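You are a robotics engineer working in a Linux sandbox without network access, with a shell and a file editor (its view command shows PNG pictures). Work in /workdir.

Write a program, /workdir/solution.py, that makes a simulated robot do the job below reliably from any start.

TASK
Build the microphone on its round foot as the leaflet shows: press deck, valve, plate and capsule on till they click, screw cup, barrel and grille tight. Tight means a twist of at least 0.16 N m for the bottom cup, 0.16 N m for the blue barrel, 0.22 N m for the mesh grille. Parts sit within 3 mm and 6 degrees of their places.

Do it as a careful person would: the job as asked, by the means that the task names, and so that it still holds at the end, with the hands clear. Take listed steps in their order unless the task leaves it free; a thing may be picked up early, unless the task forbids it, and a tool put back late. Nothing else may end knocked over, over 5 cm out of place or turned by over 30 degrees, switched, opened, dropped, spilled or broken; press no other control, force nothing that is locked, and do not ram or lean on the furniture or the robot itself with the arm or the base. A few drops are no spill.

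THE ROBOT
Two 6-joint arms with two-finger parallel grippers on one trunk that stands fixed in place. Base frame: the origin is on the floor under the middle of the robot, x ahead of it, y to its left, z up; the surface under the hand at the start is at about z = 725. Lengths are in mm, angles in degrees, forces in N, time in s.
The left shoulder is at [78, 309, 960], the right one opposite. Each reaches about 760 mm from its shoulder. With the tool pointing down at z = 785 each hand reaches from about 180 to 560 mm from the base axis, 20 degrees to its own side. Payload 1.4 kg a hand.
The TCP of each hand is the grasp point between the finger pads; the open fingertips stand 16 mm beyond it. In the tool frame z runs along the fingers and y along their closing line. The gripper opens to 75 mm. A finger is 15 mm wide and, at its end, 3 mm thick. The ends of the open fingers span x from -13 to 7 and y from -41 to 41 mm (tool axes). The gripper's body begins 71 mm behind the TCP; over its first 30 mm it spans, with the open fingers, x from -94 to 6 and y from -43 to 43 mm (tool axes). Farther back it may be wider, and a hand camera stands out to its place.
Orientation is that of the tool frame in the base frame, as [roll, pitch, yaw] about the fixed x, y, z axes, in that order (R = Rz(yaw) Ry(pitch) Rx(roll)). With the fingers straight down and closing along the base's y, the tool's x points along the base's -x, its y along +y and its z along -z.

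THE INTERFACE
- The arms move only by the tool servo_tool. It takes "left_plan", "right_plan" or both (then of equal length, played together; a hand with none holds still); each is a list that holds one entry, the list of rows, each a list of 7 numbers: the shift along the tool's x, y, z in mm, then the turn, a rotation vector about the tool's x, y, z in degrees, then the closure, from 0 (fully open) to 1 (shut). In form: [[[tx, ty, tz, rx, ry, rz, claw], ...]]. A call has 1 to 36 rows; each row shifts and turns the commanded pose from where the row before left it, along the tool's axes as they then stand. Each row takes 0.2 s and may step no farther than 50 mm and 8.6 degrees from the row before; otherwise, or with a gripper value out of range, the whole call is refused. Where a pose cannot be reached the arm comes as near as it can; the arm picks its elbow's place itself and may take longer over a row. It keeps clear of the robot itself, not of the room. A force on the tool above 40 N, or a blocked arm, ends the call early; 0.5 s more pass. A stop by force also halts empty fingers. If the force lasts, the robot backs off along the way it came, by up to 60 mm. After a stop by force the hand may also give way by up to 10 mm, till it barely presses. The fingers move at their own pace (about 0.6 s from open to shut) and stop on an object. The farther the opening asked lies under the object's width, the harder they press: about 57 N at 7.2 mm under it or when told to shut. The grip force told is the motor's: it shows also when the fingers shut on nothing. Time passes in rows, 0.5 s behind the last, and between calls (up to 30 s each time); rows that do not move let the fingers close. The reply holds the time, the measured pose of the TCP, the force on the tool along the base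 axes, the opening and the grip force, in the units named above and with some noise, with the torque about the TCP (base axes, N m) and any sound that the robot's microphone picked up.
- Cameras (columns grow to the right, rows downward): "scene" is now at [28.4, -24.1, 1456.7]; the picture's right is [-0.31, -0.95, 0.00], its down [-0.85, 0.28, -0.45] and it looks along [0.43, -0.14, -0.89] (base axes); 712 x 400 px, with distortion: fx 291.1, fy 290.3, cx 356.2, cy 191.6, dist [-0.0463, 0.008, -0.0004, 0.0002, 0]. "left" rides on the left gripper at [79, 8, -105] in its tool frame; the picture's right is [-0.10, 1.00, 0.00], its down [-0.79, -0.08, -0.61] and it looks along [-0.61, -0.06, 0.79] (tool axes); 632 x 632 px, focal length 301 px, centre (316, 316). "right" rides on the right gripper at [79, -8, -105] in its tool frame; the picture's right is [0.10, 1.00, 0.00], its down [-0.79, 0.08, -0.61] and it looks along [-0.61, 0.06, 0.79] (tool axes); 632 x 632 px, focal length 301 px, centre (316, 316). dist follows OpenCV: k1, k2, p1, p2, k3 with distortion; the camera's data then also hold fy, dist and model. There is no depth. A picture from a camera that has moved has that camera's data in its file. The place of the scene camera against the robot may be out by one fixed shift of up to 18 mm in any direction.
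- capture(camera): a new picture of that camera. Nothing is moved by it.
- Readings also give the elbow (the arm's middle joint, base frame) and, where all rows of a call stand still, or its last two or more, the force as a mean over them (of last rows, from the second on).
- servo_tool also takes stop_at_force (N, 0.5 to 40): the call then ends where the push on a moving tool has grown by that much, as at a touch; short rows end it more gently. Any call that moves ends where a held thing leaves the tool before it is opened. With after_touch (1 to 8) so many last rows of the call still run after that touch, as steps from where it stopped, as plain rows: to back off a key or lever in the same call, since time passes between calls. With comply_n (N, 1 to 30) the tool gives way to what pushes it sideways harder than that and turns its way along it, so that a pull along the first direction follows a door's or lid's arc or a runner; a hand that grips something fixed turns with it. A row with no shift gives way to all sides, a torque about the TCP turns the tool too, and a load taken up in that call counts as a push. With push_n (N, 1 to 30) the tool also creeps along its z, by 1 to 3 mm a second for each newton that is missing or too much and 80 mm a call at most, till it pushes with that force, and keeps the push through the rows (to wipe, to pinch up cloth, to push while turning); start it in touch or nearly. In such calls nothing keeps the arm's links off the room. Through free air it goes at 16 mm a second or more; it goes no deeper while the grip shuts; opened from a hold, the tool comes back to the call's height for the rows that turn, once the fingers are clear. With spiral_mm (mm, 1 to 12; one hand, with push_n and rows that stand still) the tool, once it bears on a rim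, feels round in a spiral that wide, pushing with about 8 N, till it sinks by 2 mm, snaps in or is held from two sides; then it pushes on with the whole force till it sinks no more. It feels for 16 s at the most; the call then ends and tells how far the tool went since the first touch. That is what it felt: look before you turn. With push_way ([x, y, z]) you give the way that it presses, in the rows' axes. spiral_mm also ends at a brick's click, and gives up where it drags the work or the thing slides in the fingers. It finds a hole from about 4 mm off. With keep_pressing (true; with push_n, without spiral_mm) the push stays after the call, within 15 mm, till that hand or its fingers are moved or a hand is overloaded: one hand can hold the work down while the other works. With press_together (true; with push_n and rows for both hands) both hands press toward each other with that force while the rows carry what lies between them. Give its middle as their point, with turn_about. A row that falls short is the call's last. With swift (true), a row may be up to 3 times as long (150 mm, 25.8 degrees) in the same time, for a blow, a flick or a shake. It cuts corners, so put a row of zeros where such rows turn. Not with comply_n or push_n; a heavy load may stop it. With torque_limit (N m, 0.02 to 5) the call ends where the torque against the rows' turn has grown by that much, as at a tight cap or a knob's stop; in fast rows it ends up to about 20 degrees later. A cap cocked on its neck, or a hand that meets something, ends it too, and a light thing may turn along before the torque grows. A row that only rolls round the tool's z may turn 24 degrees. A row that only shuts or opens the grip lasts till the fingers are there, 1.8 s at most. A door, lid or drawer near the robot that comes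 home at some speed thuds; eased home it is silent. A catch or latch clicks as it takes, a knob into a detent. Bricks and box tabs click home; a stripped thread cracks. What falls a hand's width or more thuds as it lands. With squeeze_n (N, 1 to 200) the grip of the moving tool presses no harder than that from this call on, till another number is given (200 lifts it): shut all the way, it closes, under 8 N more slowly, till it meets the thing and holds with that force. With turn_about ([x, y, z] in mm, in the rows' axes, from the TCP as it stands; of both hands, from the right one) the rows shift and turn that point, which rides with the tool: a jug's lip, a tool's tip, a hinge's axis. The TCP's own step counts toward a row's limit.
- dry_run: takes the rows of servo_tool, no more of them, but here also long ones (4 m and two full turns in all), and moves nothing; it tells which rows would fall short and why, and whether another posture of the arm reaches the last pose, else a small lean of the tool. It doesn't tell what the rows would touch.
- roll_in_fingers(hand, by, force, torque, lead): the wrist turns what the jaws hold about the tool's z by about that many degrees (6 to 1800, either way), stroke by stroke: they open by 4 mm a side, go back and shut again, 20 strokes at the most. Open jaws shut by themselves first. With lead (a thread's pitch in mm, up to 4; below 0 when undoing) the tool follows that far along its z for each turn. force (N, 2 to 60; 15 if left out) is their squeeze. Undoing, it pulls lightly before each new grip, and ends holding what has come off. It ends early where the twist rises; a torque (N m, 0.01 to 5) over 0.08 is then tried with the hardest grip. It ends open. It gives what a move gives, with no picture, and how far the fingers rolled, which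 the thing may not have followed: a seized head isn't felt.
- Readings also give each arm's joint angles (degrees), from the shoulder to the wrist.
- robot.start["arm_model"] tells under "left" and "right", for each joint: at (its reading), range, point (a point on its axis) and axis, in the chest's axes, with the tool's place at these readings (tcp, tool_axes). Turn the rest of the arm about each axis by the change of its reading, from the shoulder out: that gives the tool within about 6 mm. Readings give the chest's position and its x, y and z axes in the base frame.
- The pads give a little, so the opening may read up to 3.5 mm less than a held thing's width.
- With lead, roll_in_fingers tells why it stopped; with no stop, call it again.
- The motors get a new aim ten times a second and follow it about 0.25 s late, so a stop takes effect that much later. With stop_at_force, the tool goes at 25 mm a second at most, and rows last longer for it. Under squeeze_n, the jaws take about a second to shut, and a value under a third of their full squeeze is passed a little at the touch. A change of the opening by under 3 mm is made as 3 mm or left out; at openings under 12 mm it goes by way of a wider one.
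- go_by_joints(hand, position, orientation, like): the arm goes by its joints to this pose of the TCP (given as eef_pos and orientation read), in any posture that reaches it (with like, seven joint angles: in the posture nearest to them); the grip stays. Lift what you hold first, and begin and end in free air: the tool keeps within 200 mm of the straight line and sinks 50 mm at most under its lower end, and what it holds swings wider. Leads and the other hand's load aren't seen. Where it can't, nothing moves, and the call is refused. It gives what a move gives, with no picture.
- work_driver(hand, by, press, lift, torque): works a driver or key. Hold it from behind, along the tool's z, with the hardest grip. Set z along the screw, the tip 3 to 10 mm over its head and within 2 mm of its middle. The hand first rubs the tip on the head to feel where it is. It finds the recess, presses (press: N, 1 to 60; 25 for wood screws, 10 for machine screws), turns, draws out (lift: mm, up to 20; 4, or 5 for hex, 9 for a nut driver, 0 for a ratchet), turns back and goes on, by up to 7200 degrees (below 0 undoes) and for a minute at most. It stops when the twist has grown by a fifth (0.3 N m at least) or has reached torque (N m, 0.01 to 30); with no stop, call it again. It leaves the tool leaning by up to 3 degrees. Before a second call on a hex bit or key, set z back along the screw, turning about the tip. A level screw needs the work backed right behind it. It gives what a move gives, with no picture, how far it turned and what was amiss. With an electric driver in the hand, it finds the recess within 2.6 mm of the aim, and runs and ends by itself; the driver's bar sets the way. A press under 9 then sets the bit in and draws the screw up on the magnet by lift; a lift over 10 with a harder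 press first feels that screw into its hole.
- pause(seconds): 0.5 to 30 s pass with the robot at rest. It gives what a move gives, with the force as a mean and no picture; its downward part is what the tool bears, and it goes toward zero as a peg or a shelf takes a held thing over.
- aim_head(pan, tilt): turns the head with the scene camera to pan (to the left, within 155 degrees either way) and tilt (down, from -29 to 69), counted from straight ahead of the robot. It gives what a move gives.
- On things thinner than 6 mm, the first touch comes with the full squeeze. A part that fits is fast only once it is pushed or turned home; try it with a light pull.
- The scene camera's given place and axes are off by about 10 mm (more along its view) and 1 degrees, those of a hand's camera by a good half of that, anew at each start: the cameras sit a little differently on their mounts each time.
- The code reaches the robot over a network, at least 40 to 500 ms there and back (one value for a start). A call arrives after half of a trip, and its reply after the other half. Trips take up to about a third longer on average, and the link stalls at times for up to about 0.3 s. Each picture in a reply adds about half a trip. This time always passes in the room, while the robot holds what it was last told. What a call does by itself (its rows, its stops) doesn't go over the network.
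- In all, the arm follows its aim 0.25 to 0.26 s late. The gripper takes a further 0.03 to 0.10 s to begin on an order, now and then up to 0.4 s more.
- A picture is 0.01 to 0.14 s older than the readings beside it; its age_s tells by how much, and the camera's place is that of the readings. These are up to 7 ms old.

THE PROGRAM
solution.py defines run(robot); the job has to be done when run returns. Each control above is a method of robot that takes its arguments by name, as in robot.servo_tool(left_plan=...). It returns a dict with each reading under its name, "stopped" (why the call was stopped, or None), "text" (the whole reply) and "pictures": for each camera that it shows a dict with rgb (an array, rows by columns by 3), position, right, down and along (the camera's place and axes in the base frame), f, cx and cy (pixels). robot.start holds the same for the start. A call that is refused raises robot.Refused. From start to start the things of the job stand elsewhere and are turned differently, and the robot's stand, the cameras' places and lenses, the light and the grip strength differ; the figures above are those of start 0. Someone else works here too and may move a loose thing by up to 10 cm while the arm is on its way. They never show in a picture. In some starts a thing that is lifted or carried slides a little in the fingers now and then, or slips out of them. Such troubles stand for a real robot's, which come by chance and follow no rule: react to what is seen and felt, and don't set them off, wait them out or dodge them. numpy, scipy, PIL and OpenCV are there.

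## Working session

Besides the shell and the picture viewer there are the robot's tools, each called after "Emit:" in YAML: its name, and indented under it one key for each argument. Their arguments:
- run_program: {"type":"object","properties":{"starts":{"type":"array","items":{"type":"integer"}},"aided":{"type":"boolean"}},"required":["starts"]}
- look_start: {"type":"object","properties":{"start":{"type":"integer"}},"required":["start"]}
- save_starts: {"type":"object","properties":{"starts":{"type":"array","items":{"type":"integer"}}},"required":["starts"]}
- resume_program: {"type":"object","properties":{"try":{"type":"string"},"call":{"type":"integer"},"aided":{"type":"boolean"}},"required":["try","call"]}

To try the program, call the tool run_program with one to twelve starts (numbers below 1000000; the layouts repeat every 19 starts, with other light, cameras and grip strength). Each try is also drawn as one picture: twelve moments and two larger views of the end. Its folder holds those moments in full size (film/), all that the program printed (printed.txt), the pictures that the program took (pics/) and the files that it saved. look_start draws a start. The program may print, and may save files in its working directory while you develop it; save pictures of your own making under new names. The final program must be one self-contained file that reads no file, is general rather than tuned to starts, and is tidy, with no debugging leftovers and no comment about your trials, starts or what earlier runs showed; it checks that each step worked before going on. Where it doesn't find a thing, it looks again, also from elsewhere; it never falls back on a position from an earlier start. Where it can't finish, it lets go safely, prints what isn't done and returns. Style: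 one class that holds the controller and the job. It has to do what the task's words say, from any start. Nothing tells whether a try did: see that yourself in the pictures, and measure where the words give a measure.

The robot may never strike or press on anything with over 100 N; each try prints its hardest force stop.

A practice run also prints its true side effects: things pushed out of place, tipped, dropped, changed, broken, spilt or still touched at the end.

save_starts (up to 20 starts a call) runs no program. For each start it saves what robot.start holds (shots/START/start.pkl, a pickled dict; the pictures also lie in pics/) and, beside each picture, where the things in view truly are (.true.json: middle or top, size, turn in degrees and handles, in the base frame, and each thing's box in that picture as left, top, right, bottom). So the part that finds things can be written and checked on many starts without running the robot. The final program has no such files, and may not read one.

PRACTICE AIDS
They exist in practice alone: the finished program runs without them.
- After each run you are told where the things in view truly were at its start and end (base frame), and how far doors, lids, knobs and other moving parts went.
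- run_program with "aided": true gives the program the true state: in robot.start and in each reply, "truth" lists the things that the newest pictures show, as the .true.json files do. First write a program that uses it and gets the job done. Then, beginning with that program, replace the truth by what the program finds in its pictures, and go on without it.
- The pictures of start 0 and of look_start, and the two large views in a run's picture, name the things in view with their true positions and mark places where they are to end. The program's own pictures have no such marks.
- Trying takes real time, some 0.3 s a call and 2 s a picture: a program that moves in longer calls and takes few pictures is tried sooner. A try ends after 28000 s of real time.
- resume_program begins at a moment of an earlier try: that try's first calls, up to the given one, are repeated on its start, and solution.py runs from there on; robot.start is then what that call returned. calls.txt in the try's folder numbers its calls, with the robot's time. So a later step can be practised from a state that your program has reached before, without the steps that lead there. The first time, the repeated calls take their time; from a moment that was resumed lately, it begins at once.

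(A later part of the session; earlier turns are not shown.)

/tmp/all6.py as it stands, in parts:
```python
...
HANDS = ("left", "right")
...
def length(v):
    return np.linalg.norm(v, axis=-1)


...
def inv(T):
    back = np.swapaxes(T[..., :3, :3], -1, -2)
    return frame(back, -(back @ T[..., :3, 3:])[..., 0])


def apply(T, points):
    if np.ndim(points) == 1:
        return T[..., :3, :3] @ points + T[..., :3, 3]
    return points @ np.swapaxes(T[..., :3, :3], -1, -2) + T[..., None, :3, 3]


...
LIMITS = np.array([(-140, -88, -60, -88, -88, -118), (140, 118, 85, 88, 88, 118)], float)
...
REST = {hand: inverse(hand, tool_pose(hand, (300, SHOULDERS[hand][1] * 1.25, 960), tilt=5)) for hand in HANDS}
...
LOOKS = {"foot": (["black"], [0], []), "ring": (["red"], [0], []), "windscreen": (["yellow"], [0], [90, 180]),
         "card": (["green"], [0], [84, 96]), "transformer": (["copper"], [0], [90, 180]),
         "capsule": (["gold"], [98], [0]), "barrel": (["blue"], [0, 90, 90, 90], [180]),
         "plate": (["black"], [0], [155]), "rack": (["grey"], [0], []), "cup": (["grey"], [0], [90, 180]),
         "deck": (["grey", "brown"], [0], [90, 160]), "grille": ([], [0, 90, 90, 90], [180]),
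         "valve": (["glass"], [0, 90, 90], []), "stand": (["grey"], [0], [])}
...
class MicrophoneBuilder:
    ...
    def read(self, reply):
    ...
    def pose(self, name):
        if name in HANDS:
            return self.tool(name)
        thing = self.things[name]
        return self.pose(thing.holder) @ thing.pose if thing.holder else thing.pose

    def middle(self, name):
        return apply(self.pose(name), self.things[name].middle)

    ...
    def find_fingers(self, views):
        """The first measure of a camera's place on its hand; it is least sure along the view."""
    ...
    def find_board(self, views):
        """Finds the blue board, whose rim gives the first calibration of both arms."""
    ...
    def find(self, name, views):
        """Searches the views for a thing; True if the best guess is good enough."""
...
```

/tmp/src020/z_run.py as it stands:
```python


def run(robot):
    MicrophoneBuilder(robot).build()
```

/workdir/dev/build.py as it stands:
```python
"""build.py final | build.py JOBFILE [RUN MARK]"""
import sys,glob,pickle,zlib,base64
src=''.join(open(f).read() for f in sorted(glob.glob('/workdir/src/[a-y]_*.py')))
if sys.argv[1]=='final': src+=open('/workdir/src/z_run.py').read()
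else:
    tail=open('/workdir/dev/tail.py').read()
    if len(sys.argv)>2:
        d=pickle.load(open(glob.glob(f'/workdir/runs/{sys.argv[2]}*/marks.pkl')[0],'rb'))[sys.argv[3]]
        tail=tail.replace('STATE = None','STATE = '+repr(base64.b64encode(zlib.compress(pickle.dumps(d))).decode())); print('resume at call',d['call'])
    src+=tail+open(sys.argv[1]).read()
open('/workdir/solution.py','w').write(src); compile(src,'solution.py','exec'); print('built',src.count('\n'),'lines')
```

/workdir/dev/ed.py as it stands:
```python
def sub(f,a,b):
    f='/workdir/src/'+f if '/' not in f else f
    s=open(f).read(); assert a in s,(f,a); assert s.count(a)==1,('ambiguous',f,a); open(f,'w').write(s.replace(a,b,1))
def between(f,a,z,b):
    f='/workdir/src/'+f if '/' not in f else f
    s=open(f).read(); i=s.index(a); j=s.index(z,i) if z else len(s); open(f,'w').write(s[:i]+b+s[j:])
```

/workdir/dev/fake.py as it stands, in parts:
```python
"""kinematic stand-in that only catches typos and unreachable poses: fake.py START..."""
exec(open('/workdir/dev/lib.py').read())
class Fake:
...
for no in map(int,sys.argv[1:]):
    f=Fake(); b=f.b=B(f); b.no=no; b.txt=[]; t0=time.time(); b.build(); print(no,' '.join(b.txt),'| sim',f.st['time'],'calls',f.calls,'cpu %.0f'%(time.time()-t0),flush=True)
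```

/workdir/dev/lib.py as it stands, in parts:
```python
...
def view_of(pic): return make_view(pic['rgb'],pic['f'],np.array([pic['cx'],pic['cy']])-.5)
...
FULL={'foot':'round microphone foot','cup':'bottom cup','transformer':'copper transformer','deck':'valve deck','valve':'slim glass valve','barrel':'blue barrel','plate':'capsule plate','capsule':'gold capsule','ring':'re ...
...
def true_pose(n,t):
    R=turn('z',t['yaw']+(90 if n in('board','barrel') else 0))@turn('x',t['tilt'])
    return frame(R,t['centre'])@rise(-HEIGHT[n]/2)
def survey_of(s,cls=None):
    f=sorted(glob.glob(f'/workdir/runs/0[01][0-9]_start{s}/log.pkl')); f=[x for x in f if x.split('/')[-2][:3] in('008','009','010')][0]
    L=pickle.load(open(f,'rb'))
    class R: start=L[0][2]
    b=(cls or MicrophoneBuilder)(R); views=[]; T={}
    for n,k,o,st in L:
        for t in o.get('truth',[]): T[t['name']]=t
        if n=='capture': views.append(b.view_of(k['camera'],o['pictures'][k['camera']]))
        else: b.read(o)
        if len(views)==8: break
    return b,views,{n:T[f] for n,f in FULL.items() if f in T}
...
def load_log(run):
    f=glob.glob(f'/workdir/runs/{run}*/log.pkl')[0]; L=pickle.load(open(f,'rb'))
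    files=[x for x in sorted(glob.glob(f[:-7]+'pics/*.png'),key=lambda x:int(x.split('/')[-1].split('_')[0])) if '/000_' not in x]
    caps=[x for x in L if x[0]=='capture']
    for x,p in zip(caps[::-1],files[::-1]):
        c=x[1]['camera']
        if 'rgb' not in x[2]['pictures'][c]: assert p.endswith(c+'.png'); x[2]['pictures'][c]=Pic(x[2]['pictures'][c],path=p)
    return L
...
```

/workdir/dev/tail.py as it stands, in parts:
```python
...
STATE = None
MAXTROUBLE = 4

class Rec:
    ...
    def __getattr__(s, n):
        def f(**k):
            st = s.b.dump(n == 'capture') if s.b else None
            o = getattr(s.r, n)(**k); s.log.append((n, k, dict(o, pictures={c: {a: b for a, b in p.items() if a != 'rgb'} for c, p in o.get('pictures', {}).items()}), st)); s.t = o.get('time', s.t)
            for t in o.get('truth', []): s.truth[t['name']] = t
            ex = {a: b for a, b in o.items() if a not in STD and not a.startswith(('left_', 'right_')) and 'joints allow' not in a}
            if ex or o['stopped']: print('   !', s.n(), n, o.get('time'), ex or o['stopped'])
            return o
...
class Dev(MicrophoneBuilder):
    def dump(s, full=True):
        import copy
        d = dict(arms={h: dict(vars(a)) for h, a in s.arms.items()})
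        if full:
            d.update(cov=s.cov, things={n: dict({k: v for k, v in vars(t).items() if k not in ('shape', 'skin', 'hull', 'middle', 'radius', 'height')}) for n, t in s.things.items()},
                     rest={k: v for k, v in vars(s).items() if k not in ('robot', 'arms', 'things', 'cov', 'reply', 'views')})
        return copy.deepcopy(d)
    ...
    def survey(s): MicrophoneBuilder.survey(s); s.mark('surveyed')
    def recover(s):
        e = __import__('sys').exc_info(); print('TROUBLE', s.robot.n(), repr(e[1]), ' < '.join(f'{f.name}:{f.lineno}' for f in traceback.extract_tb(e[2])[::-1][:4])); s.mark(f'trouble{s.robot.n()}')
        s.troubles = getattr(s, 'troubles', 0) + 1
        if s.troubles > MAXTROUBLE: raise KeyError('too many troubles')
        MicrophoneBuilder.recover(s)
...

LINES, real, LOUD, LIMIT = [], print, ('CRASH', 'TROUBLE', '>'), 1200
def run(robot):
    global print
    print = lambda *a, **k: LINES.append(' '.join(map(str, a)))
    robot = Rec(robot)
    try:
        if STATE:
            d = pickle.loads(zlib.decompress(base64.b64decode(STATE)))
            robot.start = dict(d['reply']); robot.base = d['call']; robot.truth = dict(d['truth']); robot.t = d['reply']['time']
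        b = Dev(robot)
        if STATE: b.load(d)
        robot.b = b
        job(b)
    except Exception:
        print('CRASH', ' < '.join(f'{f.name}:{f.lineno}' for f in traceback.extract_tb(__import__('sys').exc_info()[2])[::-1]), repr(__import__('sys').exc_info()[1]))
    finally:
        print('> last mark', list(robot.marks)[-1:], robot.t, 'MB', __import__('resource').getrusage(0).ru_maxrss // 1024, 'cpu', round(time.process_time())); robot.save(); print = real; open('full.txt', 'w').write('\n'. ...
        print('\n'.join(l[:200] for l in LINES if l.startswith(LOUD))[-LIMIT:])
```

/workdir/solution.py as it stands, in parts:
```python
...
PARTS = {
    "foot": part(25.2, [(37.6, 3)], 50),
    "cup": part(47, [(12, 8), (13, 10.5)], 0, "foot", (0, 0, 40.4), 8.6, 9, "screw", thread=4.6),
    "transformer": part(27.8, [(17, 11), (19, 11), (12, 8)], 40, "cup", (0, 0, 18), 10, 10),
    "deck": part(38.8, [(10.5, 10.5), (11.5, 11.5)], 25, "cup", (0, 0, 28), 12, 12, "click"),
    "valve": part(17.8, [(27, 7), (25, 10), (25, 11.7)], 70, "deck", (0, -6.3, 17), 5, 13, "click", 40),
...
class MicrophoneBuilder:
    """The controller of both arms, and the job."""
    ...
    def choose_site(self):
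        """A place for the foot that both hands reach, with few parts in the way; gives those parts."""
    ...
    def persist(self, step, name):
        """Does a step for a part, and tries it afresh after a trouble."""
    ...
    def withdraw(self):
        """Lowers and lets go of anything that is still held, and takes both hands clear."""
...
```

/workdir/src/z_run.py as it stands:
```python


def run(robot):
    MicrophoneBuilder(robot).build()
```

```bash
cd /workdir; cat > /tmp/e4.py <<'E'
import sys; sys.path.insert(0,'/workdir/dev')
from ed import *
between('n_move.py','        lift = np.array(','        choices.sort(','''        choices = [np.array([arm.q, goal])]
        for k in range(480):
            vias = arm.q + np.outer([[0.5], [0, 1], [0.2, 0.8]][k % 3], goal - arm.q)
            lift = (REST[hand] - vias) * [0, 1, 1, 1, 0.5, 0] if k % 2 else np.array([0, -35, 7, 18, 0, 0])
            vias += lift * random.random((len(vias), 1)) + random.normal(0, 18 * random.random(), vias.shape) * [1, 1, 1.2, 1.5, 0.5, 1]
            choices.append(np.array([arm.q, *np.clip(vias, LIMITS[0] + 6, LIMITS[1] - 6), goal]))
''')
E
python /tmp/e4.py; (OMP_NUM_THREADS=1 python dev/fake.py 0 1 3 6 > /tmp/f1.txt 2>&1 &  OMP_NUM_THREADS=1 python dev/fake.py 8 10 13 17 > /tmp/f2.txt 2>&1; wait); cat /tmp/f1.txt /tmp/f2.txt | cut -c1-220
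```

```text
The microphone is built.
0 caps:r98_ cup:l0 (150) tran:l15 deck:l0 valv:l98_ valv:l-60 card:l8 barr:l60^ barr:l0 (150) plat:r0 caps:r-75 ring:r8 gril:r-45^ gril:r0 (150) wind:r8 | sim 760.1 calls 383 cpu 64
The microphone is built.
1 plat:r0^ cup:l0 (150) tran:l0 deck:l22 valv:l-105_ valv:l68 card:l8 barr:l-75^ barr:l0 (150) plat:r0 caps:r60 ring:r15 gril:l-52^ gril:l0 (67) wind:r8 | sim 790.1 calls 397 cpu 55
The microphone is built.
3 plat:l-30^ cup:l0 (150) tran:l15 deck:l0 valv:l-68 card:l0 barr:l-105_ barr:l-60^ barr:l0 (150) plat:l0 caps:l82 ring:r8 gril:r0 (150) wind:r15 | sim 737.2 calls 376 cpu 68
The microphone is built.
6 cup:l0 (150) tran:l30^ tran:l0 deck:l8 valv:l90_ valv:l68 card:l8 barr:l60^ barr:l0 (150) plat:l15 caps:r-75 ring:r15 gril:r-38^ gril:r0 (150) wind:r8 | sim 748.0 calls 384 cpu 93
The microphone is built.
8 plat:r0^ cup:l0 (150) tran:l0 deck:l8 valv:l98_ valv:l68 card:l8 barr:l68^ barr:l0 (150) plat:r0 caps:r-75 ring:r15 gril:l-52^ gril:l0 (67) wind:r8 | sim 745.7 calls 385 cpu 68
The microphone is built.
10 plat:r0^ cup:l30^ cup:l0 (150) tran:l30^ tran:l0 deck:l0 valv:r-60 card:l8 barr:l-60^ barr:l0 (105) plat:r0 caps:r98_ caps:r82 ring:r8 gril:r60^ gril:r0 (150) wind:r8 | sim 783.2 calls 404 cpu 42
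The microphone is built.
13 cup:l0 (150) tran:l0 deck:l0 valv:l68 card:l0 barr:l68^ barr:l0 (150) plat:r0 caps:r-75 ring:r15 gril:r60^ gril:r0 (150) wind:r8 | sim 696.5 calls 359 cpu 44
The microphone is built.
17 plat:l0^ cup:l0 (150) tran:l8 deck:l8 valv:l90_ valv:l68 card:l0 barr:l-90_ barr:l-60^ barr:l0 (150) plat:l8 caps:r82 ring:r15 gril:r-45^ gril:r0 (150) wind:r15 | sim 778.4 calls 394 cpu 83
```

```bash
cd /workdir; cat > dev/resurvey.py <<'E'
exec(open('/workdir/dev/lib.py').read())
import resource
def resurvey(run,cls=MicrophoneBuilder):
    L=load_log(run)
    class R: start=L[0][2]
    b=cls(R); views=[]; T={}
    for n,k,o,st in L[1:]:
        for t in o.get('truth',[]): T[t['name']]=t
        if n=='capture': views.append(b.view_of(k['camera'],o['pictures'][k['camera']]))
        else: b.read(o)
        if len(views)==12: break
    del L
    t0=time.process_time()
    for hand in HANDS: b.find_fingers([v for v in views if v.hand==hand][1::3])
    assert b.find_board(views); out=[]
    for name in LOOKS: r=b.find(name,views); out.append((name,r,b.last_score))
    off=true_pose('board',T[FULL['board']])@inv(b.pose('board')) if FULL['board'] in T else np.eye(4)
    print(run,' '.join(f"{n[:4]}{s*100:.0f}{'' if r else '!'}"+(f"/{length(apply(off,b.middle(n))-T[FULL[n]]['centre']):.0f}" if FULL.get(n) in T else '') for n,r,s in out),'cpu %.0f'%(time.process_time()-t0),flush=True)
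    return b,views,T
if __name__=='__main__':
    for run in sys.argv[1:]: resurvey(run)
E
(OMP_NUM_THREADS=1 python dev/resurvey.py 020_start46 020_start38 020_start41 020_start42 > /tmp/f1.txt 2>&1 &  OMP_NUM_THREADS=1 python dev/resurvey.py 020_start50 019_start19 019_start24 019_start27 > /tmp/f2.txt 2>&1; wait); cat /tmp/f1.txt /tmp/f2.txt | cut -c1-220
```

```text
020_start46 foot44/3 ring35/1 wind46/4 card24/3 tran42/4 caps36/1 barr34/4 plat43/3 rack34 cup35/4 deck37/3 gril29/6 valv30/4 stan46 cpu 52
020_start38 foot39/2 ring34/3 wind38/4 card22/2 tran40/1 caps21/4 barr35/5 plat47/2 rack21 cup29/3 deck35/3 gril25/4 valv29/2 stan40 cpu 48
020_start41 foot44/2 ring32/2 wind48/4 card28/3 tran42/1 caps31/2 barr23/11 plat41/3 rack33 cup38/3 deck35/2 gril31/3 valv30/4 stan47 cpu 49
020_start42 foot40/2 ring32/2 wind48/3 card25/2 tran39/1 caps37/2 barr30/5 plat34/3 rack31 cup33/2 deck39/4 gril32/4 valv30/1 stan47 cpu 47
020_start50 foot43/2 ring34/2 wind43/4 card29/2 tran36/1 caps24/3 barr32/4 plat46/2 rack32 cup36/3 deck42/2 gril29/4 valv31/2 stan35 cpu 52
019_start19 foot42/1 ring33/2 wind40/4 card24/2 tran42/2 caps25/4 barr39/4 plat46/1 rack22 cup35/2 deck37/2 gril28/3 valv30/2 stan46 cpu 46
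019_start24 foot41/2 ring34/2 wind42/4 card27/2 tran34/3 caps30/3 barr29/4 plat42/2 rack25 cup33/2 deck33/3 gril26/6 valv28/1 stan43 cpu 46
019_start27 foot43/2 ring34/1 wind45/4 card25/2 tran44/3 caps35/1 barr34/3 plat44/3 rack26 cup35/3 deck38/2 gril29/4 valv31/4 stan44 cpu 45
```

```bash
cd /workdir; cat > /tmp/j_mix.py <<'E'
def job(b):
    import os, re
    no = int(re.findall(r'\d+', os.getcwd())[-1]) if re.findall(r'\d+', os.getcwd()) else 0
    print('> cwd', os.getcwd()[-30:])
    skip = ('transformer', 'deck', 'valve', 'card') if no in (59, 66, 70, 73) else ()
    if not STATE: b.survey()
    if 'foot' not in b.fitted:
        for n in b.choose_site(): b.persist(b.put_aside, n)
        b.persist(b.place_foot, 'foot')
    for n in PARTS:
        if n not in b.fitted and n not in skip and PARTS[n].on in b.fitted:
            b.troubles = 0
            try: b.persist(b.mount, n)
            except (KeyError, RuntimeError) as e:
                print('> SKIP', n, repr(e)); b.fast = False
                with suppress(Exception): MicrophoneBuilder.recover(b)
    b.withdraw(); print('> missing', [n for n in PARTS if n not in b.fitted and n not in skip])
E
python - <<'E'
import sys; sys.path.insert(0,'/workdir/dev')
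from ed import *
T='/workdir/dev/tail.py'
sub(T,"MAXTROUBLE = 4","MAXTROUBLE = 2\nMAXTIME = 1750")
sub(T,"            st = s.b.dump(n == 'capture') if s.b else None\n","            if s.t > MAXTIME: raise TimeoutError\n            st = s.b.dump(n == 'capture') if s.b else None\n")
sub(T,"LINES, real, LOUD, LIMIT = [], print, ('CRASH', 'TROUBLE', '>'), 1200","LINES, real, LOUD, LIMIT = [], print, ('CRASH', 'TROUBLE', '>'), 700")
sub(T,"l[:200] for l in LINES","l[:(200 if l.startswith('CRASH') else 85)] for l in LINES")
sub(T,"    print = lambda *a, **k: LINES.append(' '.join(map(str, a)))\n","    out = open('full.txt', 'w', buffering=1)\n    def print(*a, **k): LINES.append(' '.join(map(str, a))); out.write(LINES[-1] + '\\n')\n")
sub(T," open('full.txt', 'w').write('\\n'.join(LINES))"," out.close()")
E
python dev/build.py /tmp/j_mix.py; python -m pyflakes solution.py 2>/dev/null | head
```

```text
built 2089 lines
```

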